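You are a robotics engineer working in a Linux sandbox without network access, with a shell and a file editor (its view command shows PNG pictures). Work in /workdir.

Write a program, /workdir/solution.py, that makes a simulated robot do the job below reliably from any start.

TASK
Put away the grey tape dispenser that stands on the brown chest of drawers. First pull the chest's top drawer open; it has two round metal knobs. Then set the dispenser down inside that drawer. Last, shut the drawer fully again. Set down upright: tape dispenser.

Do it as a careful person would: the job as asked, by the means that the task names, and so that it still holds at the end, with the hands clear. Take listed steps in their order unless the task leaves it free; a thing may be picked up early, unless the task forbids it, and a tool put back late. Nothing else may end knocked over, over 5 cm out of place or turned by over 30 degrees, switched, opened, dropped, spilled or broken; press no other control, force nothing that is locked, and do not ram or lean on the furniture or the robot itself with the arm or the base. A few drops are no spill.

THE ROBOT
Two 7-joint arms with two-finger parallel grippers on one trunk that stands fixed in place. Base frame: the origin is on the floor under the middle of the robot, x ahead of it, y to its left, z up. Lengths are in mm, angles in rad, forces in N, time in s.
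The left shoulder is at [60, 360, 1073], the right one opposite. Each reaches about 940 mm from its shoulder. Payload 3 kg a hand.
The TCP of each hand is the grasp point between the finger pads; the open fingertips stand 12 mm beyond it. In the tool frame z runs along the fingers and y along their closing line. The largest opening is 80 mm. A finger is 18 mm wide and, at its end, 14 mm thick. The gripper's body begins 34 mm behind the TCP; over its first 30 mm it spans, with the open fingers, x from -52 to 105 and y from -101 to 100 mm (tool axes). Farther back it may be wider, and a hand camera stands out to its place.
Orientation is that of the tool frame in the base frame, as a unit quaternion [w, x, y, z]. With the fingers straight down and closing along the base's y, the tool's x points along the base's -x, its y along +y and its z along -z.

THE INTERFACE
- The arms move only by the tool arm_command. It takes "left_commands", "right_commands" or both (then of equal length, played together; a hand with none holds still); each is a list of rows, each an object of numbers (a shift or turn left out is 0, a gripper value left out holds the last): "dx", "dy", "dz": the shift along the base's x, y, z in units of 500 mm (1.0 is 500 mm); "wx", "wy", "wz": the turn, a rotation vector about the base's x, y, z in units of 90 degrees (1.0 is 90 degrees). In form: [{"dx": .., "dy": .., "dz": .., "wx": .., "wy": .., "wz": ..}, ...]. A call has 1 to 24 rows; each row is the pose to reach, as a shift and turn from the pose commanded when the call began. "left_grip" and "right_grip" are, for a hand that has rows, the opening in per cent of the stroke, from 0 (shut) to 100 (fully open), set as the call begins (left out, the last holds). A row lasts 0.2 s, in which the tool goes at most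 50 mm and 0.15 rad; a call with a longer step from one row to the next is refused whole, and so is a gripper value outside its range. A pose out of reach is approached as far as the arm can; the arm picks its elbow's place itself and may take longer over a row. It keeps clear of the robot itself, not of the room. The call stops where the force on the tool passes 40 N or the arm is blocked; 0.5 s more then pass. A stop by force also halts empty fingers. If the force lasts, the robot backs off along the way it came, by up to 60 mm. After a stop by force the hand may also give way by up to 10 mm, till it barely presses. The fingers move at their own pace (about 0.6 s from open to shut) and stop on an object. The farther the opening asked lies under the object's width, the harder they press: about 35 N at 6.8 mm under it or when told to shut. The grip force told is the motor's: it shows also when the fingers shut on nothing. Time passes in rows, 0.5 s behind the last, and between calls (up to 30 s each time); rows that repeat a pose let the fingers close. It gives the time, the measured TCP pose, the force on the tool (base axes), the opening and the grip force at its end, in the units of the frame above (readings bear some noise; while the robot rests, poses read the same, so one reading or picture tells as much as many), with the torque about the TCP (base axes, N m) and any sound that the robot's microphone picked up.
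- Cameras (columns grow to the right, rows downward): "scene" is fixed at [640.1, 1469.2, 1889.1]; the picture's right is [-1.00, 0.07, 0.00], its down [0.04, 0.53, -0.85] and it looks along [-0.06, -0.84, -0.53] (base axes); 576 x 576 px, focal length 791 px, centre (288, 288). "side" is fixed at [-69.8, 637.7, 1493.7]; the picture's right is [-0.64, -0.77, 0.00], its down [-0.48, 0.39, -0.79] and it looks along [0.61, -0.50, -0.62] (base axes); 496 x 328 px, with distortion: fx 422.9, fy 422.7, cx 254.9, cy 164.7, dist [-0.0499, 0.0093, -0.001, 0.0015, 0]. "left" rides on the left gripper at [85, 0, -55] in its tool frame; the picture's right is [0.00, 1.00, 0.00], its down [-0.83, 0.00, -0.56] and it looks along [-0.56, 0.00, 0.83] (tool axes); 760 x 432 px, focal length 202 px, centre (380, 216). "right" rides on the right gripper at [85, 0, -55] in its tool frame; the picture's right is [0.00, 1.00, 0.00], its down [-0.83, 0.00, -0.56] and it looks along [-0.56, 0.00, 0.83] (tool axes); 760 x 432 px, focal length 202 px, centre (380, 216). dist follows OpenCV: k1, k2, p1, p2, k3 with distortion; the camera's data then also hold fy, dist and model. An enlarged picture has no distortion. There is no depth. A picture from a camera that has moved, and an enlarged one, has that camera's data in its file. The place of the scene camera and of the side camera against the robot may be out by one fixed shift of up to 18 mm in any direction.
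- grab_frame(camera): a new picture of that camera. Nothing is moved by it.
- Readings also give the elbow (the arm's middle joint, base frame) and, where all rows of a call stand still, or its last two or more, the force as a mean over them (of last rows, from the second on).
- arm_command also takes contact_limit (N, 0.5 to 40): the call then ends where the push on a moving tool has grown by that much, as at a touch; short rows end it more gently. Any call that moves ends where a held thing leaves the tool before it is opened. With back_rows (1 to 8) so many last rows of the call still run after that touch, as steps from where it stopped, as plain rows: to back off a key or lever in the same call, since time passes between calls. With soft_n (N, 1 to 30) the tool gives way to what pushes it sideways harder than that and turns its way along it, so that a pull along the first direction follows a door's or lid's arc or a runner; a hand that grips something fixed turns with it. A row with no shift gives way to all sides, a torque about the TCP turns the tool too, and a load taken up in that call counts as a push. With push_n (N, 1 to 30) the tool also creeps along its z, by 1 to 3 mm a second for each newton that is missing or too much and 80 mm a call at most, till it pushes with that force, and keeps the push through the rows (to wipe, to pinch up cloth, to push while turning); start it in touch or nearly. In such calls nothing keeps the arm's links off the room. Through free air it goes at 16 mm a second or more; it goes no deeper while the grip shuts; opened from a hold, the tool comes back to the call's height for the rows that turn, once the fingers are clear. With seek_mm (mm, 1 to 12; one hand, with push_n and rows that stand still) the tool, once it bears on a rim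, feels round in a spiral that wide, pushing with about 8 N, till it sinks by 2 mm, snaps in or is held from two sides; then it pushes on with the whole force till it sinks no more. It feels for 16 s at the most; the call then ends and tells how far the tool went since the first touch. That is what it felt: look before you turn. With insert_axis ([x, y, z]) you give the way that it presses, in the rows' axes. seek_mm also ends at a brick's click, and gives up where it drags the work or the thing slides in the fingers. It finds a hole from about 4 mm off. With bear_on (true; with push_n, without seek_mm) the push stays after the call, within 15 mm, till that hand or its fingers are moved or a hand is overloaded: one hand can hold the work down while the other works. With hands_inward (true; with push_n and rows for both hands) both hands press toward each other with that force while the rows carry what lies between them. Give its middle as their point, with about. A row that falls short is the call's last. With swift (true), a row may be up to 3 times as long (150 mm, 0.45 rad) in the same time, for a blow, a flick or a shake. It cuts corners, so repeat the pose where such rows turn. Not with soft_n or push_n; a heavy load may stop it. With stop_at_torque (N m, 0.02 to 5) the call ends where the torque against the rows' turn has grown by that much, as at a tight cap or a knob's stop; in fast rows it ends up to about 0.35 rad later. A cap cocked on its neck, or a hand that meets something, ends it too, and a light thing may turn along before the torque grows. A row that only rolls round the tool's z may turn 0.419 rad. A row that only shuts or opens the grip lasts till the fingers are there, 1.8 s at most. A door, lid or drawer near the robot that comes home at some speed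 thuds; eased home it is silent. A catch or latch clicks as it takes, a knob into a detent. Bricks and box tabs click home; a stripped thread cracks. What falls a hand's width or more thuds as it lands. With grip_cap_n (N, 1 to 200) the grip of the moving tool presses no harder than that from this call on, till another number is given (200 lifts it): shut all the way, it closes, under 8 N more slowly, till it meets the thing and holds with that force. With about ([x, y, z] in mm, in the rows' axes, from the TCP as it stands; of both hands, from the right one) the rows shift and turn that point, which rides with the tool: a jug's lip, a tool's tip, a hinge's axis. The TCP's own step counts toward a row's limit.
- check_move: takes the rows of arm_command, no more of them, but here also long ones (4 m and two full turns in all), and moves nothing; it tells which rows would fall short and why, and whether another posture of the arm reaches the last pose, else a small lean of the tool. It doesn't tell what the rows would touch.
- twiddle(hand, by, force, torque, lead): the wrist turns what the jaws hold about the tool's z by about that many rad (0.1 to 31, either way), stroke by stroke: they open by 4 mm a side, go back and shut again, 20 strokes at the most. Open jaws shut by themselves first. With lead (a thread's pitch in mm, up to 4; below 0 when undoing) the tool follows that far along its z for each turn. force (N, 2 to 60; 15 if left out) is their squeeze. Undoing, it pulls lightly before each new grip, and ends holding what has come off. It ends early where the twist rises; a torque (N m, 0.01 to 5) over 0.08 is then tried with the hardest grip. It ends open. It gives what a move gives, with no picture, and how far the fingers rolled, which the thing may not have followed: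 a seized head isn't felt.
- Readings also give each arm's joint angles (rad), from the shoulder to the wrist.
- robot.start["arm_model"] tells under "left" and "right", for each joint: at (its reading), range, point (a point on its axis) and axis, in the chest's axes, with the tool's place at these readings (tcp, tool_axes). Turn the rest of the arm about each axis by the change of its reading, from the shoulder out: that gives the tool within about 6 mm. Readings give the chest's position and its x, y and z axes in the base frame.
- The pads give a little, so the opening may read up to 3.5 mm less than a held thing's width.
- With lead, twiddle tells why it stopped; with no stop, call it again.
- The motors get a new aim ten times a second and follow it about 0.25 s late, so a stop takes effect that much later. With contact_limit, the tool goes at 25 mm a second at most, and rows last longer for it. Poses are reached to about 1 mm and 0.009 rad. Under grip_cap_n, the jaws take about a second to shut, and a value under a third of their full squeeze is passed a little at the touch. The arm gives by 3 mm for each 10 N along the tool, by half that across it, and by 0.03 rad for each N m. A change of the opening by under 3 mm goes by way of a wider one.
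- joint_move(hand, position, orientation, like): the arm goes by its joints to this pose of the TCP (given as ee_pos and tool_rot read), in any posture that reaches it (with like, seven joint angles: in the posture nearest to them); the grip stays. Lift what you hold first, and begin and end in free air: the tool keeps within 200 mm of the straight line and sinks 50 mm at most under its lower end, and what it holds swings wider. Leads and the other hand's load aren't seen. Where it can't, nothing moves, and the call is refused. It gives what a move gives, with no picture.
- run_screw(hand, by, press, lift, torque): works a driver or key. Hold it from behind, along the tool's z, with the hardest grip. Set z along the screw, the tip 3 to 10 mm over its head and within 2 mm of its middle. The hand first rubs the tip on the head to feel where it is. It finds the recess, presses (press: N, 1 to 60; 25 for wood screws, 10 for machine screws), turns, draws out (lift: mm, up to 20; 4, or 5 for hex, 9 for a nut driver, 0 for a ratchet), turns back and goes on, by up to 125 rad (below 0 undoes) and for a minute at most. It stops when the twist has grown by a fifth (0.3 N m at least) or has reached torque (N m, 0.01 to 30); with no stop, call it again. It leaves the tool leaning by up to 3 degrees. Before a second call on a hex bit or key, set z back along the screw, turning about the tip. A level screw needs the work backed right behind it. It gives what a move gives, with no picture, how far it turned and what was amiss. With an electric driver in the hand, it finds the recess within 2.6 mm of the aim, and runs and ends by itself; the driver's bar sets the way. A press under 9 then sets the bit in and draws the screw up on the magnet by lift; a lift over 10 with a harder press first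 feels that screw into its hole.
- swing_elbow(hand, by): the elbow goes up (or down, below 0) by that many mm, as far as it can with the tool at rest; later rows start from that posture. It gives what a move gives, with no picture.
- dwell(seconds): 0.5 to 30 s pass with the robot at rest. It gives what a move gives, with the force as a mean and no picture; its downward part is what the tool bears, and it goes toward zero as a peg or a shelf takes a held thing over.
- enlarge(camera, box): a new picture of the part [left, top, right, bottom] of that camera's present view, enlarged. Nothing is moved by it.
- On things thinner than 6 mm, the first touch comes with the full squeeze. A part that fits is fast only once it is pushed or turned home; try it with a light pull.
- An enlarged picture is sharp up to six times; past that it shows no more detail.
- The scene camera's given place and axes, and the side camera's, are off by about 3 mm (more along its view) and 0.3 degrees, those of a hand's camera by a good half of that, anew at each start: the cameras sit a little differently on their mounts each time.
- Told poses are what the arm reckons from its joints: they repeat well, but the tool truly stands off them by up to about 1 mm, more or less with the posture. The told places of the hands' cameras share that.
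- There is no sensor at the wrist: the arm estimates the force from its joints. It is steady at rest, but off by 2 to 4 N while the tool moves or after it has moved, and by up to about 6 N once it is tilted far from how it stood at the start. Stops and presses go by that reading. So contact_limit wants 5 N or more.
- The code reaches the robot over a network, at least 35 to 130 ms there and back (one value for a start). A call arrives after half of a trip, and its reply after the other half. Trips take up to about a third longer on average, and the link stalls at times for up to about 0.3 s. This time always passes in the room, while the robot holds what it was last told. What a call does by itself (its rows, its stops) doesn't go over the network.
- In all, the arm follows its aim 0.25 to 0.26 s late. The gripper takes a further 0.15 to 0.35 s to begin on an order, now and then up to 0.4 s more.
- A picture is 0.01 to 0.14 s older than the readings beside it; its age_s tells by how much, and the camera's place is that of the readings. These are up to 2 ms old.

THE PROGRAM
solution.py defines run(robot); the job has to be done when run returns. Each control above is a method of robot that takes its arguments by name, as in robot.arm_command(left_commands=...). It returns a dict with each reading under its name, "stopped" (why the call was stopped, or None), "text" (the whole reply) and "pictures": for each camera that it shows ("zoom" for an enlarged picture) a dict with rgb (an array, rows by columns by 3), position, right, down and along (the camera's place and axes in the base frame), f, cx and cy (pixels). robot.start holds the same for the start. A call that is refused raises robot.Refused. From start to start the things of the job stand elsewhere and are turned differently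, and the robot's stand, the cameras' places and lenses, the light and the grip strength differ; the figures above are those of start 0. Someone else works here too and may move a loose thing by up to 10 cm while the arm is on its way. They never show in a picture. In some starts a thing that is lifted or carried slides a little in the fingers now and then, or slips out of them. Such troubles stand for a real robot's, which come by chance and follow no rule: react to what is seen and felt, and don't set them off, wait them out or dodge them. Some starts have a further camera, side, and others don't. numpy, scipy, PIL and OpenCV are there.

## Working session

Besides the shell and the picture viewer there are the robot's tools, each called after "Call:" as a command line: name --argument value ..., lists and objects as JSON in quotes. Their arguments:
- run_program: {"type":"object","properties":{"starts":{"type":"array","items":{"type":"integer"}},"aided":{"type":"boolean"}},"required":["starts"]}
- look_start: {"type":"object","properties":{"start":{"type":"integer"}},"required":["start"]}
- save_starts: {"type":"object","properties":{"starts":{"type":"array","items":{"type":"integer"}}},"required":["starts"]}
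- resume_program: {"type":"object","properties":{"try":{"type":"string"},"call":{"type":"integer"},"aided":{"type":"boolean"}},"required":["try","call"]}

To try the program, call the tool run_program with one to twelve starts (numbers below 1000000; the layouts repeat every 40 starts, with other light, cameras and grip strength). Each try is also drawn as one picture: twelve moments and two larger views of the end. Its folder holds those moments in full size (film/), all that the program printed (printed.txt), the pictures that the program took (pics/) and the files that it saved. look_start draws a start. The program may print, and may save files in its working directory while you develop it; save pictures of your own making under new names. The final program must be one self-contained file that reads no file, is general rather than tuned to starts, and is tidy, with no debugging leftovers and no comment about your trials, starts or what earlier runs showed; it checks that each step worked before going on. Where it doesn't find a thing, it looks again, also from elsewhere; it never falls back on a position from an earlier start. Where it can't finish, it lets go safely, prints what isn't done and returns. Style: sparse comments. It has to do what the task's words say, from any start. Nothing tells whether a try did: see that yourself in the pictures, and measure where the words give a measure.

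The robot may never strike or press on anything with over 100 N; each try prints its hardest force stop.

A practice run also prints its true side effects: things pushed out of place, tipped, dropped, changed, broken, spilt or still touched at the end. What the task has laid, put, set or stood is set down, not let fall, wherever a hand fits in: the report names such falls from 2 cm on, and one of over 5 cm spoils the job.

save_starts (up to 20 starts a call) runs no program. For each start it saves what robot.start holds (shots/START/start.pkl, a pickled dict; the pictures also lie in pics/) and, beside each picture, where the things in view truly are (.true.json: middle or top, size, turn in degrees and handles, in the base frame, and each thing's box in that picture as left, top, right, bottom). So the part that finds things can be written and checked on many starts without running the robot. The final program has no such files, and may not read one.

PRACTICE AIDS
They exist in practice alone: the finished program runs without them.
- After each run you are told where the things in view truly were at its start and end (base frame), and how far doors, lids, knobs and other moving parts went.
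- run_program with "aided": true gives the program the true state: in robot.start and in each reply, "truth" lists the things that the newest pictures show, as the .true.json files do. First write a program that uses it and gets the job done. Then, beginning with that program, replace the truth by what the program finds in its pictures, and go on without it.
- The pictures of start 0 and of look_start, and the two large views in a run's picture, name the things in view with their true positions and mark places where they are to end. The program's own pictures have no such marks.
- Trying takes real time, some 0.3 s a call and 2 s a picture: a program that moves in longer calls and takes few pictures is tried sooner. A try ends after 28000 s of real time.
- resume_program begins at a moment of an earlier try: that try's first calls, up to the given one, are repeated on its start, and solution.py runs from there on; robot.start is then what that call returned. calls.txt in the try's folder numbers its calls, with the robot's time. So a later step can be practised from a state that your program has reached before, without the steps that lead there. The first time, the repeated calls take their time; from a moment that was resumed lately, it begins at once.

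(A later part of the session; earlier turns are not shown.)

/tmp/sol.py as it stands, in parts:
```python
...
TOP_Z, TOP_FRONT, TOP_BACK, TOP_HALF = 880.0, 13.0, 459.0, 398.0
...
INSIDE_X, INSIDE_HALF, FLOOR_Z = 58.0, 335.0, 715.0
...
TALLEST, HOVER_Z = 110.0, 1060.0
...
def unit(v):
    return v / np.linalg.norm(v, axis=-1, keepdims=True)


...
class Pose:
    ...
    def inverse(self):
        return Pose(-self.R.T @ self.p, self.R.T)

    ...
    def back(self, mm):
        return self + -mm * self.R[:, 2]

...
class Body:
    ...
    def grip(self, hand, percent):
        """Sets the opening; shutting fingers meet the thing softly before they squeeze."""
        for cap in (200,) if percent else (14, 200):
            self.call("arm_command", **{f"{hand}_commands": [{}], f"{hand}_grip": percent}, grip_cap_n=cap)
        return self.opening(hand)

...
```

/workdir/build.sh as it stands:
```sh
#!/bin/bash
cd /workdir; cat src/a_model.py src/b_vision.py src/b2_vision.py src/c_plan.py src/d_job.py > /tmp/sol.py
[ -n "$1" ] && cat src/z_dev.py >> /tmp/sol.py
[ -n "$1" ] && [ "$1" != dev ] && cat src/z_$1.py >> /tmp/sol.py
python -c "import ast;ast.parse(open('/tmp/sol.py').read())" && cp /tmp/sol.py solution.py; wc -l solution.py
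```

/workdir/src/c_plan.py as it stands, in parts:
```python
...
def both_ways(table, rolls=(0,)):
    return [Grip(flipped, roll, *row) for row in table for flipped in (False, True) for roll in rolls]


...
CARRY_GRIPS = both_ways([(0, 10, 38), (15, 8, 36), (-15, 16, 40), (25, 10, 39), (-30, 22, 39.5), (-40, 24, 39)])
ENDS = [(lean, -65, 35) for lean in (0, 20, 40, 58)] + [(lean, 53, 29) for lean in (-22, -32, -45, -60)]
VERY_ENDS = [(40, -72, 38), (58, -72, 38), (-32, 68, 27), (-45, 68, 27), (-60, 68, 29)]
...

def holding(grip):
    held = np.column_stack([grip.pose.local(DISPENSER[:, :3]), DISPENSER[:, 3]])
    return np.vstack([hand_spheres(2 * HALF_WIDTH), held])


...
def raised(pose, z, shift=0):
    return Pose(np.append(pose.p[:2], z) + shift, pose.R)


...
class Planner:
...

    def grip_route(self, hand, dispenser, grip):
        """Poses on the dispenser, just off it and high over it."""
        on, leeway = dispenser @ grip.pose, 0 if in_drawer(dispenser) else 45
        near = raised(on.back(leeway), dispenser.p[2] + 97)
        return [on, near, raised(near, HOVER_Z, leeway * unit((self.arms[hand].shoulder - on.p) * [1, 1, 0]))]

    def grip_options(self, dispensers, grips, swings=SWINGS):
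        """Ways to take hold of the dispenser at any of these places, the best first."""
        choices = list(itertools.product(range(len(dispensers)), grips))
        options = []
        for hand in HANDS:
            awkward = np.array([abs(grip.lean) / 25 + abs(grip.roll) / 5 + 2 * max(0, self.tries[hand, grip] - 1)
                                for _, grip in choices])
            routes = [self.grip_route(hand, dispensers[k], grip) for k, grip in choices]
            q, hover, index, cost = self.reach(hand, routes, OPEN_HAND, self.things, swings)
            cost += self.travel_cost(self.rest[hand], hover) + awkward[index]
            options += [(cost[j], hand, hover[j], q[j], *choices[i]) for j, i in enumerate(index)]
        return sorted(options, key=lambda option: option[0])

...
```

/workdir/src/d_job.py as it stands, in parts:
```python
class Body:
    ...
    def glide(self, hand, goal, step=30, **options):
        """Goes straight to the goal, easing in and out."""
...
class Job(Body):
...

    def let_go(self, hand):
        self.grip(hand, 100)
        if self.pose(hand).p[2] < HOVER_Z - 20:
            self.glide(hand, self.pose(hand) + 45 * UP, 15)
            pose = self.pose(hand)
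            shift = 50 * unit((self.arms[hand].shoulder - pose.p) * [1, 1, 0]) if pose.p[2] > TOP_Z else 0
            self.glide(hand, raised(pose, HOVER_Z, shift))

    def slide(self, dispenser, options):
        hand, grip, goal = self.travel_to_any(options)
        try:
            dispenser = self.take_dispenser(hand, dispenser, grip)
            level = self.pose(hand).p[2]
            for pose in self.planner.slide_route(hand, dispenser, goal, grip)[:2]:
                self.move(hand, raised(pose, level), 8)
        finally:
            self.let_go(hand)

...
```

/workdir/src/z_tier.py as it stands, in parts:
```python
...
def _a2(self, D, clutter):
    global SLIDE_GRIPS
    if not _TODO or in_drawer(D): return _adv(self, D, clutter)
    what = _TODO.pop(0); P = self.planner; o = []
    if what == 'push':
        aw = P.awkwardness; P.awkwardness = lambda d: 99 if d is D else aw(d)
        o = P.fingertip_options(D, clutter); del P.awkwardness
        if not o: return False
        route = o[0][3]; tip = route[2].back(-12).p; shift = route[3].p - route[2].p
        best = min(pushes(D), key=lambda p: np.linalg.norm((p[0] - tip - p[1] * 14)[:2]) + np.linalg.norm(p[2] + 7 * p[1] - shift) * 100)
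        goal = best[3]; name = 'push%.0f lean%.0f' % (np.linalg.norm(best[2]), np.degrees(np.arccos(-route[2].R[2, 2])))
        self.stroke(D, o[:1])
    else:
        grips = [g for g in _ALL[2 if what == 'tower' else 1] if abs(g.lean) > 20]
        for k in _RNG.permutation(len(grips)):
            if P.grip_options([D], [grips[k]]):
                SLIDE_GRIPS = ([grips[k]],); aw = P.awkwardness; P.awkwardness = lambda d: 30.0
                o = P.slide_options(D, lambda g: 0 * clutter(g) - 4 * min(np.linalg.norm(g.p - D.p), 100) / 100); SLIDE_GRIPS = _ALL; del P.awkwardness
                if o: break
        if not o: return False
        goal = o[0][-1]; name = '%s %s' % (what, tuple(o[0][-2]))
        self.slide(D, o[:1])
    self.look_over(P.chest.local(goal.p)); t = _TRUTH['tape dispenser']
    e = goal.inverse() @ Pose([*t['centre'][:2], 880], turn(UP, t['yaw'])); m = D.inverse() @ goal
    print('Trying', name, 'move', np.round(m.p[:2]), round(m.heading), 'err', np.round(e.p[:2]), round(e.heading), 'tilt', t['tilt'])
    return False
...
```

```bash
cd /workdir && cat src/a_model.py && cat src/z_dev.py && cat b2.sh && cat tmove.py && cat tall.py; diff /tmp/src_v6/c_plan.py src/c_plan.py; diff /tmp/src_v6/d_job.py src/d_job.py
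```

```text
"""Put the tape dispenser away in the chest's top drawer and shut the drawer again."""
import copy
import functools
import itertools
from collections import Counter
from typing import NamedTuple

import cv2
import numpy as np
from scipy import ndimage, optimize
from scipy.spatial.transform import Rotation

UP = np.array([0.0, 0.0, 1.0])
HANDS = ("left", "right")

# The chest, in its own frame: x into it from the knobs' rims, y to the left, z from the floor.
TOP_Z, TOP_FRONT, TOP_BACK, TOP_HALF = 880.0, 13.0, 459.0, 398.0
KNOB_Y, KNOB_Z, KNOB_RADIUS, KNOB_DEPTH = 201.0, 769.0, 17.3, 6.5
FACE_X, FRONT_TOP, BEVEL = 23.0, 855.0, 4.0
INSIDE_X, INSIDE_HALF, FLOOR_Z = 58.0, 335.0, 715.0
PULLS, USUAL_PULL = (335.0, 300.0, 280.0, 260.0, 240.0, 220.0), 300.0
TALLEST, HOVER_Z = 110.0, 1060.0

# The dispenser, in its own frame: x from the cutter to the roll, z up from its foot.
HALF_LENGTH, HALF_WIDTH = 75.0, 29.0
WALL = np.array([(-75, 0), (75, 0), (75, 18), (69, 30), (55, 39), (33, 50), (0, 36), (-36, 30),
                 (-50, 36), (-60, 54), (-75, 54)], float)
ROLL_AT, ROLL_RADIUS, TAPE_HALF, CUTTER = np.array([26.5, 39.0]), 32.5, 9.5, np.array([-66.0, 56.0])

# Mug, hole punch and cloth, by the shade they show in, as boxes in their own frames.
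THINGS = {"pale": [((-x, -y, 0), (x, y, 95)) for x, y in ((39, 12), (33, 23), (23, 33), (12, 39))]
          + [((39, -6, 73), (68, 6, 82)), ((67, -6, 45), (77, 6, 76)), ((56, -6, 33), (68, 6, 45)),
             ((39, -6, 22), (56, 6, 33))],
          "dark": [((-57, -52, 0), (57, 52, 18)), ((-52, 15, 18), (52, 48, 44)), ((-52, -15, 48), (52, 15, 63)),
                   ((-52, -42, 64), (52, -15, 78))],
          "green": [((-81, -84, 0), (81, 84, 21))]}

# The walls and the shelf, as boxes in the chest's frame.
SURROUNDINGS = (((440, -3000, 0), (900, 3000, 3000)), ((-3000, -1500, 0), (900, -1070, 3000)),
                ((-1500, -1500, 0), (-470, -650, 3000)))

# The robot: its pads and fingertips beyond the TCP, the arm's give in mm per N, and parts to keep clear of.
PAD, FINGERTIP, GIVE = 3.0, 12.0, 0.3
BEAM = ((-220, -510, 680), (156, 510, 740))
IDLE_HAND = np.array([(0, 0, -60, 125), (0, 0, -190, 70)], float)
CAMERA_AT = np.array([85.0, 0.0, -55.0])

GOOD_FIT, MARGIN = 0.42, 6.0


class Failure(Exception):
    pass


class Slip(Failure):
    pass


def unit(v):
    return v / np.linalg.norm(v, axis=-1, keepdims=True)


def turn(axis, degrees):
    return Rotation.from_rotvec(np.radians(degrees) * np.asarray(axis, float)).as_matrix()


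def rotvec(matrix):
    return Rotation.from_matrix(matrix).as_rotvec()


class Pose:
    def __init__(self, p, R):
        self.p, self.R = np.array(p, float), np.array(R, float)

    def __matmul__(self, other):
        return Pose(self.p + self.R @ other.p, self.R @ other.R)

    def __add__(self, shift):
        return Pose(self.p + shift, self.R)

    def inverse(self):
        return Pose(-self.R.T @ self.p, self.R.T)

    def place(self, points):
        return np.asarray(points, float) @ self.R.T + self.p

    def local(self, points):
        return (np.asarray(points, float) - self.p) @ self.R

    def back(self, mm):
        return self + -mm * self.R[:, 2]

    def toward(self, other, part):
        R = Rotation.from_rotvec(part * rotvec(other.R @ self.R.T)).as_matrix() @ self.R
        return Pose(self.p + part * (other.p - self.p), R)

    def gap(self, other):
        return np.linalg.norm([other.p - self.p, rotvec(other.R @ self.R.T)], axis=1)

    @property
    def heading(self):
        return np.degrees(np.arctan2(self.R[1, 0], self.R[0, 0]))


def leaning(degrees, camera_ahead=False):
    """Tool axes with the fingers pointing down and so far toward +x, closing along y."""
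    return turn([0, 1, 0], 180 - degrees) @ turn(UP, 180 * camera_ahead)


def hand_spheres(opening):
    spheres = [(0, y, z, r) for y in np.linspace(-82, 82, 9) for z, r in ((-54, 21), (-92, 28))]
    spheres += [(-50, y, z, 5) for y in (-14, 14) for z in (-50, -80)]
    spheres += [(94, 0, -67, 20), (60, 0, -85, 12), (0, 60, -130, 34), (0, -60, -130, 34)]
    spheres += [(0, 0, z, 46) for z in (-140, -175, -210, -250)]
    spheres += [(0, s * (opening / 2 + y), z, r) for s in (-1, 1) for y, z, r in ((6, 3, 10), (15, -22, 12))]
    return np.array(spheres, float)


class Arm:
    """Kinematics of one arm, for many postures at once."""

    def __init__(self, start, hand):
        model, origin = start["arm_model"][hand], np.array(start["chest position"])
        self.side = 1 if hand == "left" else -1
        self.at = np.array(model["at"])
        self.low, self.high = np.array(model["range"]).T
        self.point, self.axis = np.array(model["point"]) + origin, unit(np.array(model["axis"]))
        self.cross = [np.cross(np.eye(3), a) for a in self.axis]
        self.tcp = np.array(model["tcp"]) + origin
        self.tool = Rotation.from_matrix(np.array(model["tool_axes"]).T).as_matrix()
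        self.shoulder = self.point[0]

    def forward(self, q):
        R, t, points, axes = np.tile(np.eye(3), (len(q), 1, 1)), np.zeros((len(q), 3)), [], []
        for j, K in enumerate(self.cross):
            points.append(R @ self.point[j] + t)
            axes.append(R @ self.axis[j])
            d = (q[:, j] - self.at[j])[:, None, None]
            R = R @ (np.eye(3) + np.sin(d) * K + (1 - np.cos(d)) * (K @ K))
            t = points[-1] - R @ self.point[j]
        return R @ self.tcp + t, R @ self.tool, np.stack(points, 1), np.stack(axes, 1)

    def solve(self, q, p, R, rounds):
        for left in range(rounds, -1, -1):
            p0, R0, points, axes = self.forward(q)
            error = np.hstack([(p - p0) / 300, rotvec(R @ R0.transpose(0, 2, 1))])
            size = np.linalg.norm(error, axis=1)
            if not left:
                return q, size
            J = np.concatenate([np.cross(axes, p0[:, None] - points) / 300, axes], 2)
            error *= np.minimum(1, 0.4 / (size + 1e-9))[:, None]
            step = J @ np.linalg.solve(J.transpose(0, 2, 1) @ J + 1e-3 * np.eye(6), error[..., None])
            q = np.clip(q + step[..., 0], self.low, self.high)

    def postures(self, poses, swings=(0.0,)):
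        """Postures that reach the poses, and for each the index of its pose."""
        seeds = np.array([(-0.7 * s, 0.4, s, 1.7, roll, 1.0, spin) for s in swings
                          for roll in (-1.6, 0, 1.6) for spin in (-2.4, -0.8, 0.8)])
        index = np.repeat(np.arange(len(poses)), len(seeds))
        p, R = np.array([t.p for t in poses])[index], np.array([t.R for t in poses])[index]
        q, reach = np.tile(seeds, (len(poses), 1)), p - 207 * R[:, :, 2] - self.shoulder
        q[:, 0] -= self.side * np.arctan2(reach[:, 1], reach[:, 0])
        q, error = self.solve(q, p, R, 25)
        good = (error < 3e-3) & (self.slack(q) > 0)
        q, index = q[good], index[good]
        _, first = np.unique(np.column_stack([index, np.round(q / 0.3)]), axis=0, return_index=True)
        return q[first], index[first]

    def slack(self, q):
        """Room, in rad, to the joints' ends, a stretched elbow and a straight wrist."""
        ends = np.minimum(q - self.low, self.high - q).min(1) - 0.08
        return np.minimum.reduce([ends, (q[:, 3] - 0.72) * 0.7, np.abs(q[:, 5]) - 0.2])

    def spheres(self, q, tool_spheres):
        """Centres and radii of the tool's spheres, then of the wrist's, forearm's and elbow's."""
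        p, R, points, axes = self.forward(q)
        wrist, elbow, inward = points[:, 5], points[:, 3], -self.side * axes[:, 5]
        forearm = axes[:, 4] * np.sum(axes[:, 4] * (elbow - wrist), 1, keepdims=True)
        links = [(wrist - 15 * inward, 55), (wrist + 75 * inward, 52), (wrist + 0.3 * forearm + 65 * inward, 45),
                 (wrist + 0.55 * forearm, 62), (wrist + 0.8 * forearm, 62), (elbow + 45 * axes[:, 3], 68),
                 (elbow - 45 * axes[:, 3], 68), (points[:, 2] + 0.35 * (points[:, 1] - points[:, 2]), 68)]
        tool = p[:, None] + tool_spheres[:, :3] @ R.transpose(0, 2, 1)
        centres = np.concatenate([tool, np.stack([c for c, _ in links], 1)], 1)
        return centres, np.append(tool_spheres[:, 3], [r for _, r in links])


def box_distance(points, low, high):
    d = np.maximum(np.array(low) - points, points - np.array(high))
    return np.linalg.norm(np.maximum(d, 0), axis=-1) + np.minimum(d.max(-1), 0)


def post_distance(points, x, y, radius, top):
    side, over = np.hypot(points[..., 0] - x, points[..., 1] - y) - radius, points[..., 2] - top
    return np.hypot(np.maximum(side, 0), np.maximum(over, 0)) + np.minimum(np.maximum(side, over), 0)


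# ---- development only
import pickle as _pk, time as _tm
np.set_printoptions(suppress=True, linewidth=220, precision=1)
_LOG = []
import builtins as _b
_F = []
def print(*a):
    if not _F: _F.append(open('log.txt', 'w'))
    _b.print(*a, file=_F[0], flush=True)
    if str(a[0]).startswith(('Trying', 'Stopped', 'The disp')): _b.print(' '.join(map(str, a))[:110])
_TRUTH = {}
_call = Body.call
def _c(self, control, **a):
    try:
        r = _call(self, control, **a)
    except Failure as f:
        print('   !!', f); raise
    for t in r.get('truth') or []: _TRUTH[t['name']] = t
    h = a.get('hand') or a.get('camera') or ('left' if 'left_commands' in a else 'right')
    if control == 'grab_frame':
        _LOG.append(dict(hand=h, picture=dict(r['pictures'][h]), p=self.pose(h).p, R=self.pose(h).R, opening=self.opening(h), truth=r.get('truth'), clock=self.state['clock']))
        t = [t for t in r.get('truth') or [] if t['name'] == 'tape dispenser']
        print('  %.1f view#%d %s' % (self.state['clock'], len(_LOG) - 1, h), *[(x['centre'], x['yaw'], x['tilt'], x['foot_top_z']) for x in t])
    else:
        extra = {k: v for k, v in a.items() if k.endswith('grip') or k in ('contact_limit', 'push_n')}
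        print('  %.1f %s %s' % (r['clock'], control[:5], h[0]), self.pose(h).p, 'F', self.force(h), 'op', self.opening(h), 'ff', self.state[h + '_finger_force'], 'T%s' % _TRUTH.get('tape dispenser', {}).get('tilt'), 'q', self.joints(h), np.round(a['like'], 1) if 'like' in a else '', extra or '', r['stopped'] or '', 'SHORT' if 'short' in r['text'] or 'reach' in r['text'] else '')
        if r['stopped'] or 'heard' in r['text']: print('     TEXT', [l for l in r['text'].split('\n') if not l.startswith(('left', 'right', 'chest', 'clock'))])
    return r
Body.call = _c
def _show(v):
    if isinstance(v, Pose): return '<%s %.1f>' % (v.p, v.heading)
    if isinstance(v, (tuple, list)) and not isinstance(v, Grip): return '(' + ', '.join(_show(x) for x in v[:7]) + ')'
    if isinstance(v, np.ndarray): return str(np.round(v, 2).tolist())
    if isinstance(v, float): return '%.2f' % v
    return str(v)[:70]
def _wrap(owner, name, first=False):
    f = owner[name] if isinstance(owner, dict) else getattr(owner, name)
    def g(*a, **k):
        t = _tm.process_time(); r = f(*a, **k)
        print('*', name, _show((len(r), r[0]) if first and r else r), '%.1fs' % (_tm.process_time() - t)); return r
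    if isinstance(owner, dict): owner[name] = g
    else: setattr(owner, name, g)
for _n in ('find_chest', 'spot_knob', 'fit_dispenser', 'find_dispenser'): _wrap(globals(), _n)
for _n in ('knob_options', 'carry_options', 'slide_options', 'fingertip_options'): _wrap(Planner, _n, True)
for _n in ('pass_knob',): _wrap(Job, _n)
_ti = Things.__init__
_ft = fit_thing; _FITS = []
def fit_thing(*a):
    _FITS.append(_ft(*a)); return _FITS[-1]
def _t(self, views, chest, *a):
    _ti(self, views, chest, *a); o = '* things'
    for sh, (pose, fit) in zip(THINGS, _FITS[-3:]):
        t = _TRUTH.get(dict(pale='mug', dark='hole punch', green='folded cleaning cloth')[sh])
        if t:
            e = nudged(Pose([*t['centre'][:2], 880], turn(UP, t['yaw'])), (-19 * (sh == 'pale'), 0, 0)).inverse() @ pose
            o += ' | %s err %s %.0f fit %.2f' % (sh, e.p[:2], e.heading if sh != 'green' else (e.heading + 45) % 90 - 45, fit)
        else: o += ' | %s at %s fit %.2f' % (sh, chest.local(pose.p)[:2], fit)
    print(o)
Things.__init__ = _t
_init = Job.__init__
def _i(self, robot):
    _init(self, robot); globals()['_JOB'] = self
Job.__init__ = _i
_run = run
def run(robot):
    try:
        _run(robot)
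    finally:
        P = _JOB.planner
        _pk.dump(dict(log=_LOG, wood=_JOB.wood, chest=P and (P.chest.p, P.chest.R)), open('log.pkl', 'wb'))
#!/bin/bash
# condensed log between first survey and shutting
for r in "$@"; do echo "== $r"; awk '/find_dispenser/{f=1} f' runs/$r/log.txt | awk '/^\* fit_dispenser/{h=$0; next} /find_dispenser/{h=""} {if(h!="")print h; h=""; print}' | grep -v "joint\|spot_knob\|pass_knob\|^\* things\|TEXT \[.stopped" | sed 's/ q \[[^]]*\]//; s/ hand): the force on the tool changed.*//; s/; the commanded pose.*//; s/\[[-0-9., ]*\], Grip/Grip/' | cut -c1-170; done
"""offline: dispenser moved by somebody; can the planner get it into a carry?"""
from tv import *
from tall import NoClutter
from multiprocessing import Pool
np.set_printoptions(suppress=True,linewidth=200,precision=0)
PULL={k:260 for k in (0,3,20,24,29,30,34)}
def mkthings(T,C):
    t=Things.__new__(Things); t.found=[]
    for sh,name in dict(pale='mug',dark='hole punch',green='folded cleaning cloth').items():
        if name in T: t.found.append((C.inverse()@nudged(Pose([*T[name]['centre'][:2],880],turn(UP,T[name]['yaw'])),(-19*(sh=='pale'),0,0)),THINGS[sh]))
    loc={}
    if 'folded cleaning cloth' not in T: t.found.append((Pose([242,-270,880],turn(UP,-90)),THINGS['green']))
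    if 'hole punch' not in T and 'mug' in T:
        m=C.local(T['mug']['centre']); t.found.append((Pose([m[0]+173,m[1]-120,880],np.eye(3)),THINGS['dark']))
    return t
def setup(k):
    rng=np.random.default_rng(k); n=k%40; s,T=load(n); C=Pose(*tchest(T))
    P=Planner({h:Arm(s,h) for h in HANDS},C); P.pull=PULL.get(n,300); P.things=mkthings(T,C); cl=NoClutter(C,P.pull); D0=tdisp(T)
    while True:
        a=rng.uniform(0,2*np.pi); D=nudged(D0+rng.uniform(55,100)*np.array([np.cos(a),np.sin(a),0]),(0,0,rng.uniform(-15,15)))
        if P.leeway(D)>5: return rng,n,C,P,cl,D
def one(k,verbose=False):
    rng,n,C,P,cl,D=setup(k)
    def d(D):
        sh=min((a.shoulder for a in P.arms.values()),key=lambda s:np.linalg.norm(D.p-s)); v=D.p-sh
        return '%s far%.0f ang%.0f gap%.0f'%(C.local(D.p)[:2],np.linalg.norm(v[:2]),(D.heading-np.degrees(np.arctan2(v[1],v[0]))+180)%360-180,P.leeway(D))
    out=[d(D)]; tm=0
    for step in range(8):
        t0=time.time()
        if P.grip_options([D],CARRY_GRIPS) and (FAST or P.carry_options(D,cl)): out.append('OK'); break
        o=P.slide_options(D,cl)
        if o: D=o[0][-1]; out.append('%s%d'%('TOWER' if o[0][-2].side else 'slide',abs(o[0][-2].roll)))
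        else:
            o=P.fingertip_options(D,cl) if PUSH else []
            if not o: out.append('STUCK'); break
            _,hand,q,route,rolling=o[0]
            tip=route[1].back(-12).p; shift=route[2].p-route[1].p
            best=min(pushes(D),key=lambda p:np.linalg.norm((p[0]-tip-p[1]*14)[:2])+np.linalg.norm(p[2]+7*p[1]-shift)*100); D=best[3]; out.append('push%.0f'%np.linalg.norm(best[2]))
        D=nudged(D,rng.normal(size=3)*[2,2,3]); tm=max(tm,time.time()-t0)
        if 1: out.append('('+d(D)+')')
    return ' '.join(map(str,[k,'lay',n,*out,'| max %.0fs'%tm]))
import os
if os.environ.get('WR'):
    WR=float(os.environ['WR'])
    Arm.slack=lambda self,q: np.minimum.reduce([np.minimum(q - self.low, self.high - q).min(1) - 0.08, (q[:, 3] - 0.72) * 0.7, np.maximum(np.abs(q[:, 5]) - 0.2,0.01 if WR==0 else -9)])
FAST=True; PUSH='P' in sys.argv[1:2]
if __name__=='__main__':
    cv2.setNumThreads(1)
    ks=eval(sys.argv[2])
    for l in Pool(2).imap(one,ks): print(l,flush=True)
"""offline: options in all layouts"""
from tv import *
import tv
from multiprocessing import Pool
np.set_printoptions(suppress=True,linewidth=200,precision=0)
class NoClutter:
    def __init__(s,C,pull): s.C,s.pull=C,pull
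    def __call__(s,spot):
        spans = np.linspace(-75, 75, 16), np.linspace(-29, 29, 7), np.linspace(0, 60, 7)
        foot = s.C.local(spot.place(grid(*(span if abs(up) < 0.5 else [0] for span, up in zip(spans, spot.R[2])))))[...,:2]
        g=np.maximum(box_distance(foot,(58-s.pull,-40),(95-s.pull,330)),0)
        return in_drawer(spot)*(3*ramp(-g.min(),-30,-5)+20*ramp(np.sum(g<4),0,3))
def one(n):
    s,T=load(n); C=Pose(*tchest(T)); D=tdisp(T); out=''
    for m in MS:
        tv.MARGIN=m; footprint.cache_clear()
        P=Planner({h:Arm(s,h) for h in HANDS},C); k=P.knob_options()
        out+=' || %2d knob %3d %s'%(m,len(k),k and '%.1f %s %s'%(k[0][0],k[0][1][0],k[0][3:]))
        if not k: continue
        P.pull=min(k[0][3],300); P.things=TrueThings(T,C); cl=NoClutter(C,P.pull)
        o=P.carry_options(D,cl)
        if o: out+=' carry %d %.1f %s'%(len(o),o[0][0],o[0][1][0])
        else:
            o=P.slide_options(D,cl); out+=' SLIDE %d'%len(o)
    return '%2d%s'%(n,out)
if __name__=='__main__':
    MS=[float(a) for a in sys.argv[1:]]; cv2.setNumThreads(1)
    for l in Pool(2).imap(one,range(40)): print(l,flush=True)
11c11,13
<     """The tool's lean along the dispenser, the pads' place on its sides, and the tool's lean across it."""
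---
>     """The tool's leans and the pads' place: on the dispenser's sides or, from one side, round its cutter's tower."""
>     flipped: bool
>     roll: float
15,16c17
<     flipped: bool = False
<     roll: float = 0.0
---
>     side: int = 0
20,21c21,22
<         R = turn([1, 0, 0], self.roll) @ leaning(self.lean, self.flipped)
<         return Pose([self.x, 0, self.z + abs(self.roll) / 4], R).back(PAD)
---
>         R = turn(UP, -90 * self.side) @ turn([1, 0, 0], self.roll) @ leaning(self.lean, self.flipped)
>         return Pose([self.x, 22 * self.side, self.z + abs(self.roll) / (-3 if self.side else 4)], R).back(PAD)
25c26
<     return [Grip(*row, flipped, roll) for row in table for flipped in (False, True) for roll in rolls]
---
>     return [Grip(flipped, roll, *row) for row in table for flipped in (False, True) for roll in rolls]
31c32,36
< SLIDE_GRIPS = (CARRY_GRIPS + both_ways(ENDS), both_ways(ENDS, (-22, -15, -8, 8, 15, 22)))
---
> VERY_ENDS = [(40, -72, 38), (58, -72, 38), (-32, 68, 27), (-45, 68, 27), (-60, 68, 29)]
> TOWER_GRIPS = [grip for side in (-1, 1) for grip in
>                both_ways([(lean, -65, 51, side) for lean in (15, 30, 45, 58, 70)], (0, 11 * side, 22 * side))]
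> ROLLS = (-22, -15, -8, 8, 15, 22)
> SLIDE_GRIPS = (CARRY_GRIPS + both_ways(ENDS), both_ways(ENDS, ROLLS), TOWER_GRIPS, both_ways(VERY_ENDS, (0, *ROLLS)))
320a326,329
>     def slide_route(self, hand, dispenser, goal, grip):
>         """Poses of the hand: on the way, then level at the goal, just off it and high over it."""
>         return [dispenser.toward(goal, 0.5) @ grip.pose, *self.grip_route(hand, goal, grip._replace(roll=0))]
> 
335,336c344,349
<             for cost, hand, hover, q, _, grip in self.grip_options([dispenser], grips)[:12]:
<                 routes = [self.grip_route(hand, goal, grip._replace(roll=0)) for goal in goals]
---
>             tried = Counter()
>             for cost, hand, hover, q, _, grip in self.grip_options([dispenser], grips):
>                 tried[hand, grip] += 1
>                 if tried[hand, grip] > 3 or len(options) == 12:
>                     continue
>                 routes = [self.slide_route(hand, dispenser, goal, grip) for goal in goals]
252c252
<         if not self.holds(hand):
---
>         if not (self.opening(hand) > 8 if grip.side else self.holds(hand)):
267,268c267,270
<             self.take_dispenser(hand, dispenser, grip)
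<             self.move(hand, raised(goal @ grip._replace(roll=0).pose, self.pose(hand).p[2]), 8)
---
>             dispenser = self.take_dispenser(hand, dispenser, grip)
>             level = self.pose(hand).p[2]
>             for pose in self.planner.slide_route(hand, dispenser, goal, grip)[:2]:
>                 self.move(hand, raised(pose, level), 8)
291c293
<                     raise Failure("the dispenser slipped out of the fingers") from None
---
>                     raise Slip("the dispenser slipped out of the fingers") from None
346c348
<         for _ in range(24):
---
>         for _ in range(30):
352c354
<                 troubles[str(failure)] += 1
---
>                 troubles[str(failure)] += not isinstance(failure, Slip)
```

```bash
cd /workdir && cp -r src /tmp/src_v8a && python - <<'E'
import re
p='src/c_plan.py'; s=open(p).read()
s=s.replace("self.z + abs(self.roll) / (-3 if self.side else 4)], R)","self.z + abs(self.roll) / 4], R)")
old=s[s.index("TOWER_GRIPS = [grip"):s.index("\n\n\ndef holding")]
new='''TOWER = [(lean, -65, 52, side) for lean in (15, 30, 45, 58, 70) for side in (-1, 1)]
ROLLS = (-22, -15, -8, 8, 15, 22)
SLIDE_GRIPS = (CARRY_GRIPS + both_ways(ENDS), both_ways(TOWER), both_ways(ENDS, ROLLS),
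               both_ways(VERY_ENDS, (0, *ROLLS)))'''
s=s.replace(old,new)
old=s[s.index("    def grip_route(self, hand"):s.index("    def grip_options")]
new='''    def way_off(self, hand, on):
        """Poses just off the dispenser that the open fingers are round, and high over it."""
        level, leeway = (TOP_Z, 45) if on.p[2] > TOP_Z else (FLOOR_Z, 0)
        near = raised(on.back(leeway), max(on.p[2] + 45, level + 97))
        return [near, raised(near, HOVER_Z, leeway * unit((self.arms[hand].shoulder - on.p) * [1, 1, 0]))]

    def grip_route(self, hand, dispenser, grip):
        return [dispenser @ grip.pose, *self.way_off(hand, dispenser @ grip.pose)]

'''
s=s.replace(old,new)
open(p,'w').write(s)
E
cat tv.py | head -40; sed -i "s/else:\n            o=P.slide_options/XX/" tall.py; python - <<'E'
p='/workdir/tall.py'; s=open(p).read()
s=s.replace("out+=' SLIDE %d'%len(o)","out+=' SLIDE %d %s'%(len(o),o and (o[0][1],tuple(o[0][-2]),np.round((D.inverse()@o[0][-1]).p[:2]),round((D.inverse()@o[0][-1]).heading)))")
open(p,'w').write(s)
E
./build.sh dev; time OMP_NUM_THREADS=1 python tall.py 6 | grep SLIDE
```

```text
from common import load, chest as tchest, loadpic
import time,sys
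exec(open('src/a_model.py').read()+open('src/b_vision.py').read()+open('src/b2_vision.py').read()+open('src/c_plan.py').read())
def tool(s,h):
    w,x,y,z=s[h+'_tool_rot']; return Pose(s[h+'_ee_pos'],Rotation.from_quat([x,y,z,w]).as_matrix())
def sviews(s): return [View(s['pictures'][h],tool(s,h),s[h+'_opening']) for h in HANDS]

class TrueThings:
    def __init__(s,T,C): s.T,s.C=T,C
    def distance(s,at):
        d=np.full(at.shape[:-1],99.); T,C=s.T,s.C
        if 'mug' in T:
            mg=T['mug']; y=np.radians(mg['yaw']); e=np.array([np.cos(y),np.sin(y),0]); mc=np.array(mg['centre'])-19*e
            d=np.minimum(d,np.minimum(post_distance(at,*C.local(mc)[:2],39,975),post_distance(at,*C.local(mc+60*e)[:2],15,965)))
        if 'hole punch' in T:
            pc=C.local(T['hole punch']['centre']); d=np.minimum(d,box_distance(at,(pc[0]-57,pc[1]-53,880),(pc[0]+57,pc[1]+53,958)))
        return d-MARG
MARG=3
def tdisp(T):
    tt=T['tape dispenser']; return Pose([*tt['centre'][:2],tt['foot_top_z'][0]],turn(UP,tt['yaw']))
1429 solution.py
 1 ||  6 knob 3041 4.8 r (335.0, 1, 45, 60) SLIDE 12 ('right', (False, 0, 45, -65, 52, 1), array([ 65., 100.]), 35)
 9 ||  6 knob 2515 4.5 r (335.0, 1, 45, 60) SLIDE 12 ('left', (True, 0, 0, -65, 35, 0), array([ -0., -50.]), 0)
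15 ||  6 knob 3547 4.7 l (335.0, 1, 45, -60) SLIDE 12 ('left', (False, 0, 20, -65, 35, 0), array([-65.,  50.]), 0)
18 ||  6 knob 2997 3.9 r (335.0, -1, 72, 0) SLIDE 9 ('right', (True, 0, 40, -65, 35, 0), array([  0., 100.]), 0)
22 ||  6 knob 2034 5.2 r (335.0, 1, 63, 0) SLIDE 12 ('right', (True, 0, 40, -65, 35, 0), array([-130.,    0.]), 0)
24 ||  6 knob 310 8.4 r (260.0, 1, 63, 0) SLIDE 12 ('right', (False, 0, 0, -65, 35, 0), array([-65., -50.]), 0)
26 ||  6 knob 3133 4.2 r (335.0, 1, 45, 45) SLIDE 11 ('right', (True, 0, 58, -65, 52, 1), array([130., -50.]), 0)
27 ||  6 knob 3139 4.2 r (335.0, 1, 45, 45) SLIDE 3 ('right', (True, 0, 58, -65, 35, 0), array([-65.,  50.]), 0)
32 ||  6 knob 886 6.6 r (300.0, 1, 63, 30) SLIDE 12 ('right', (False, 0, 20, -65, 35, 0), array([-130.,  -50.]), -35)
35 ||  6 knob 2995 3.9 r (335.0, -1, 72, 0) SLIDE 12 ('left', (False, 0, 20, -65, 35, 0), array([ -65., -100.]), 0)
real	2m57.382s
user	5m42.644s
sys	0m2.194s
```

```bash
cd /workdir && python - <<'E'
p='src/d_job.py'; s=open(p).read()
old=s[s.index("    def let_go(self, hand):"):s.index("    def slide(self, dispenser")]
new='''    def let_go(self, hand):
        self.grip(hand, 100)
        if self.pose(hand).p[2] < HOVER_Z - 20:
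            for pose, step in zip(self.planner.way_off(hand, self.pose(hand)), (15, 30)):
                self.glide(hand, pose, step)

'''
s=s.replace(old,new)
open(p,'w').write(s)
p='src/z_tier.py'; s=open(p).read()
s=s.replace("_ALL[2 if what == 'tower' else 1]","_ALL[1 if what == 'tower' else 2]")
open(p,'w').write(s)
E
cat /tmp/mv.txt | grep -c . ; grep -c STUCK /tmp/mv.txt; grep -v "gap[-0-9]* OK" /tmp/mv.txt | head -5; ls /tmp/*.txt; nproc
```

```text
480
27
4 lay 4 [ 246. -112.] far932 ang-125 gap38 slide22 OK | max 2s
5 lay 5 [ 292. -107.] far950 ang-146 gap29 slide8 OK | max 2s
12 lay 12 [150. 153.] far808 ang-126 gap35 slide0 OK | max 1s
13 lay 13 [141. -94.] far950 ang-168 gap48 slide0 OK | max 1s
15 lay 15 [161. -68.] far934 ang-51 gap42 slide0 OK | max 2s
/tmp/U.txt
/tmp/W.txt
/tmp/a.txt
/tmp/b.txt
/tmp/mv.txt
/tmp/mv2.txt
/tmp/mv3.txt
/tmp/p1.txt
/tmp/tall.txt
2
```

```bash
cd /workdir && KS=$(grep -E "STUCK|slide(8|15|22)" /tmp/mv.txt | cut -d' ' -f1 | paste -sd,) && echo $KS | tr ',' '\n' | wc -l && echo "[$KS]" > /tmp/hard_ks && sed -i 's/^ROLLS = .*/ROLLS = (-15, -8, 8, 15)/' src/c_plan.py && time OMP_NUM_THREADS=1 timeout 560 python tmove.py - "[$KS]" > /tmp/mv4.txt; grep -c STUCK /tmp/mv4.txt; wc -l /tmp/mv4.txt; grep -o "TOWER[0-9]*\|slide[0-9]*" /tmp/mv4.txt | sort | uniq -c; grep STUCK /tmp/mv4.txt | cut -c1-150
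```

```text
52
12
52 /tmp/mv4.txt
     18 TOWER0
      6 slide0
      9 slide15
      9 slide8
4 lay 4 [ 246. -112.] far932 ang-125 gap38 STUCK | max 0s
26 lay 26 [110. -49.] far946 ang113 gap70 STUCK | max 0s
41 lay 1 [193. -98.] far954 ang92 gap15 STUCK | max 0s
53 lay 13 [213. -58.] far999 ang174 gap71 STUCK | max 0s
66 lay 26 [  62. -155.] far955 ang112 gap19 STUCK | max 0s
106 lay 26 [  71. -118.] far944 ang112 gap30 STUCK | max 0s
143 lay 23 [188. 181.] far445 ang-121 gap10 STUCK | max 0s
173 lay 13 [220. -27.] far979 ang-146 gap100 STUCK | max 0s
201 lay 1 [203. -78.] far953 ang102 gap32 STUCK | max 0s
306 lay 26 [  98. -101.] far960 ang111 gap43 STUCK | max 0s
409 lay 9 [171. 191.] far760 ang-17 gap19 STUCK | max 0s
413 lay 13 [215. -37.] far985 ang-153 gap85 STUCK | max 0s
real	0m38.067s
user	1m13.783s
sys	0m0.250s
```

```bash
cd /workdir && ./build.sh tier && grep -n "_TODO =" solution.py
```

```text
1461 solution.py
1433:_TODO = ['tower', 'rolled', 'tower']
```

Call:
run_program --starts '[1,26,18,35,5,12]' --aided true

```text
start 1: the program ran to its end; ended at 278 s after 138 calls; force stops 0; side effects: none; picture: runs/040_start1/film.png
truly, at the start (base frame, mm): top supply chest drawer middle [888.0, -32.0, 749.0], slid to 0.0 (shut 0.0, open 343.0); tape dispenser middle [887.0, -59.0, 916.0], turned 120.0 degrees; mug middle [730.0, 115.0, 927.0], turned -115.0 degrees; hole punch lever middle [944.0, 145.0, 938.0], turned to -0.0 degrees (shut 0.0, open 16.0); hole punch middle [937.0, 152.0, 899.0], turned 45.0 degrees
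truly, at the end (base frame, mm): top supply chest drawer middle [888.0, -32.0, 749.0], slid to -0.0 (shut 0.0, open 343.0); tape dispenser middle [898.0, -19.0, 751.0], turned 135.0 degrees; mug middle [730.0, 115.0, 927.0], turned -115.0 degrees; hole punch lever middle [944.0, 145.0, 938.0], turned to -0.0 degrees (shut 0.0, open 16.0); hole punch middle [937.0, 152.0, 899.0], turned 45.0 degrees
truly, parts that move: top supply chest drawer slides from 0 (shut) to 343 (open) mm: 0 at the start, 0 to 300.1 on the way, -0 at the end; hole punch lever turns from 0 (shut) to 16 (open) degrees: -0 at the start, -0 to -0 on the way, -0 at the end; second supply chest drawer slides from 0 (shut) to 343 (open) mm: 0 at the start, 0 to 0 on the way, 0 at the end
Trying again: the right hand was stopped on its way
Trying rolled (True, -15, -32, 53, 29, 0) move [-65.  50.] 0 err [ 5. -1.] -1 tilt 0
Trying tower (False, 0, 45, -65, 52, 1) move [65. -0.] 0 err [2. 6.] 0 tilt 0
The dispenser stands in the top drawer, and the drawer is shut.

start 26: the program ran to its end; ended at 258 s after 140 calls; force stops 0; side effects: none; picture: runs/040_start26/film.png
truly, at the start (base frame, mm): top supply chest drawer middle [958.0, 39.0, 749.0], slid to 0.0 (shut 0.0, open 343.0); tape dispenser middle [915.0, -108.0, 916.0], turned 138.0 degrees; mug middle [817.0, 169.0, 927.0], turned -115.0 degrees
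truly, at the end (base frame, mm): top supply chest drawer middle [958.0, 39.0, 749.0], slid to 0.0 (shut 0.0, open 343.0); tape dispenser middle [991.0, -30.0, 751.0], turned 105.0 degrees; mug middle [817.0, 169.0, 927.0], turned -115.0 degrees; pencil middle [853.0, 11.0, 726.0], turned -47.0 degrees; pencil middle [841.0, 1.0, 719.0], turned -48.0 degrees; marker pen middle [709.0, 161.0, 724.0], turned -41.0 degrees; pencil middle [853.0, 11.0, 719.0], turned -47.0 degrees; hole punch lever middle [1031.0, 199.0, 938.0], turned to -0.0 degrees (shut 0.0, open 16.0); hole punch middle [1024.0, 206.0, 899.0], turned 45.0 degrees
truly, parts that move: top supply chest drawer slides from 0 (shut) to 343 (open) mm: 0 at the start, 0 to 298.9 on the way, 0 at the end; hole punch lever turns from 0 (shut) to 16 (open) degrees: -0 at the start, -0 to -0 on the way, -0 at the end; second supply chest drawer slides from 0 (shut) to 343 (open) mm: 0 at the start, 0 to 0 on the way, 0 at the end
Trying tower (False, 0, 70, -65, 52, 1) move [ 65. -50.] 0 err [1. 2.] 0 tilt 0
Trying rolled (False, -15, -45, 53, 29, 0) move [0. 0.] 35 err [1. 3.] -3 tilt 0
The dispenser stands in the top drawer, and the drawer is shut.

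start 18: the program ran to its end; ended at 282 s after 143 calls; force stops 0; side effects: none; picture: runs/040_start18/film.png
truly, at the start (base frame, mm): top supply chest drawer middle [852.0, 4.0, 749.0], slid to 0.0 (shut 0.0, open 343.0); tape dispenser middle [837.0, 8.0, 916.0], turned 87.0 degrees; mug middle [695.0, 149.0, 927.0], turned -115.0 degrees; hole punch lever middle [910.0, 179.0, 938.0], turned to -0.0 degrees (shut 0.0, open 16.0); hole punch middle [902.0, 186.0, 899.0], turned 45.0 degrees
truly, at the end (base frame, mm): top supply chest drawer middle [852.0, 4.0, 749.0], slid to 0.0 (shut 0.0, open 343.0); tape dispenser middle [876.0, 25.0, 751.0], turned 90.0 degrees; folded cleaning cloth middle [1094.0, -137.0, 890.0], turned -45.0 degrees; pencil middle [747.0, -24.0, 726.0], turned -47.0 degrees; pencil middle [735.0, -34.0, 719.0], turned -48.0 degrees; pencil middle [747.0, -25.0, 719.0], turned -47.0 degrees
truly, parts that move: top supply chest drawer slides from 0 (shut) to 343 (open) mm: 0 at the start, 0 to 298.3 on the way, 0 at the end; hole punch lever turns from 0 (shut) to 16 (open) degrees: -0 at the start, -0 to -0 on the way, -0 at the end; second supply chest drawer slides from 0 (shut) to 343 (open) mm: 0 at the start, 0 to 0 on the way, 0 at the end
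Trying tower (True, 0, 70, -65, 52, 1) move [  0. 100.] 0 err [ 2. -3.] -2 tilt 0
Trying again: the dispenser is not where it should be
Trying tower (False, 0, 70, -65, 52, 1) move [ -65. -100.] 0 err [2. 5.] 0 tilt 0
The dispenser stands in the top drawer, and the drawer is shut.

start 35: the program ran to its end; ended at 329 s after 168 calls; force stops 0; side effects: none; picture: runs/040_start35/film.png
truly, at the start (base frame, mm): top supply chest drawer middle [852.0, 4.0, 749.0], slid to 0.0 (shut 0.0, open 343.0); tape dispenser middle [831.0, -22.0, 916.0], turned -69.0 degrees; mug middle [659.0, 262.0, 927.0], turned -115.0 degrees; hole punch lever middle [874.0, 293.0, 938.0], turned to -0.0 degrees (shut 0.0, open 16.0); hole punch middle [866.0, 301.0, 899.0], turned 45.0 degrees
truly, at the end (base frame, mm): top supply chest drawer middle [852.0, 4.0, 749.0], slid to 0.0 (shut 0.0, open 343.0); tape dispenser middle [766.0, 115.0, 751.0], turned -75.0 degrees; folded cleaning cloth middle [1094.0, -136.0, 890.0], turned -45.0 degrees; pencil middle [747.0, -24.0, 726.0], turned -47.0 degrees; pencil middle [735.0, -34.0, 719.0], turned -48.0 degrees; pencil middle [747.0, -24.0, 719.0], turned -47.0 degrees
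truly, parts that move: top supply chest drawer slides from 0 (shut) to 343 (open) mm: 0 at the start, 0 to 300.2 on the way, 0 at the end; hole punch lever turns from 0 (shut) to 16 (open) degrees: -0 at the start, -0 to -0 on the way, -0 at the end; second supply chest drawer slides from 0 (shut) to 343 (open) mm: 0 at the start, 0 to 0 on the way, 0 at the end
Trying tower (True, 0, 70, -65, 52, -1) move [-130. -100.] 0 err [ 1. -1.] 0 tilt 0
Trying rolled (False, 15, -45, 53, 29, 0) move [-65. -50.] 0 err [0. 2.] -1 tilt 0
Trying tower (True, 0, 30, -65, 52, -1) move [-65.   0.] 0 err [0. 1.] 0 tilt 0
The dispenser stands in the top drawer, and the drawer is shut.

start 5: the program ran to its end; ended at 268 s after 140 calls; force stops 0; side effects: none; picture: runs/040_start5/film.png
truly, at the start (base frame, mm): top supply chest drawer middle [817.0, 110.0, 749.0], slid to 0.0 (shut 0.0, open 343.0); tape dispenser middle [948.0, 206.0, 916.0], turned -161.0 degrees; mug middle [630.0, 375.0, 927.0], turned -115.0 degrees
truly, at the end (base frame, mm): top supply chest drawer middle [817.0, 110.0, 749.0], slid to 0.0 (shut 0.0, open 343.0); tape dispenser middle [788.0, 176.0, 751.0], turned -165.0 degrees; folded cleaning cloth middle [1059.0, -31.0, 890.0], turned -45.0 degrees; pencil middle [712.0, 82.0, 726.0], turned -47.0 degrees; pencil middle [700.0, 72.0, 719.0], turned -48.0 degrees; pencil middle [712.0, 82.0, 719.0], turned -47.0 degrees
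truly, parts that move: top supply chest drawer slides from 0 (shut) to 343 (open) mm: 0 at the start, 0 to 298.8 on the way, 0 at the end; second supply chest drawer slides from 0 (shut) to 343 (open) mm: 0 at the start, 0 to 0 on the way, 0 at the end; hole punch lever turns from 0 (shut) to 16 (open) degrees: -0 at the start, -0 to -0 on the way, -0 at the end
Trying rolled (True, 15, -32, 53, 29, 0) move [ 130. -100.] 0 err [-5. -1.] -1 tilt 0
The dispenser stands in the top drawer, and the drawer is shut.

start 12: the program ran to its end; ended at 379 s after 198 calls; force stops 0; side effects: none; picture: runs/040_start12/film.png
truly, at the start (base frame, mm): top supply chest drawer middle [958.0, 39.0, 749.0], slid to 0.0 (shut 0.0, open 343.0); tape dispenser middle [836.0, 35.0, 916.0], turned -133.0 degrees; mug middle [775.0, 211.0, 927.0], turned -115.0 degrees; hole punch lever middle [989.0, 241.0, 938.0], turned to -0.0 degrees (shut 0.0, open 16.0); hole punch middle [982.0, 249.0, 899.0], turned 45.0 degrees
truly, at the end (base frame, mm): top supply chest drawer middle [958.0, 39.0, 749.0], slid to 0.0 (shut 0.0, open 343.0); tape dispenser middle [913.0, 90.0, 751.0], turned -60.0 degrees; mug middle [775.0, 211.0, 927.0], turned -115.0 degrees; pencil middle [853.0, 11.0, 726.0], turned -47.0 degrees; pencil middle [841.0, 1.0, 719.0], turned -48.0 degrees; pencil middle [853.0, 11.0, 719.0], turned -47.0 degrees; hole punch lever middle [989.0, 241.0, 938.0], turned to -0.0 degrees (shut 0.0, open 16.0); hole punch middle [982.0, 249.0, 899.0], turned 45.0 degrees
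truly, parts that move: top supply chest drawer slides from 0 (shut) to 343 (open) mm: 0 at the start, 0 to 300.2 on the way, 0 at the end; hole punch lever turns from 0 (shut) to 16 (open) degrees: -0 at the start, -0 to -0 on the way, -0 at the end; second supply chest drawer slides from 0 (shut) to 343 (open) mm: 0 at the start, 0 to 0 on the way, 0 at the end
Trying tower (True, 0, 30, -65, 52, -1) move [-65.  50.] 35 err [ 2. -0.] -1 tilt 0
Trying tower (False, 0, 45, -65, 52, -1) move [65.  0.] 0 err [ 4. -2.] 1 tilt 0
The dispenser stands in the top drawer, and the drawer is shut.
```

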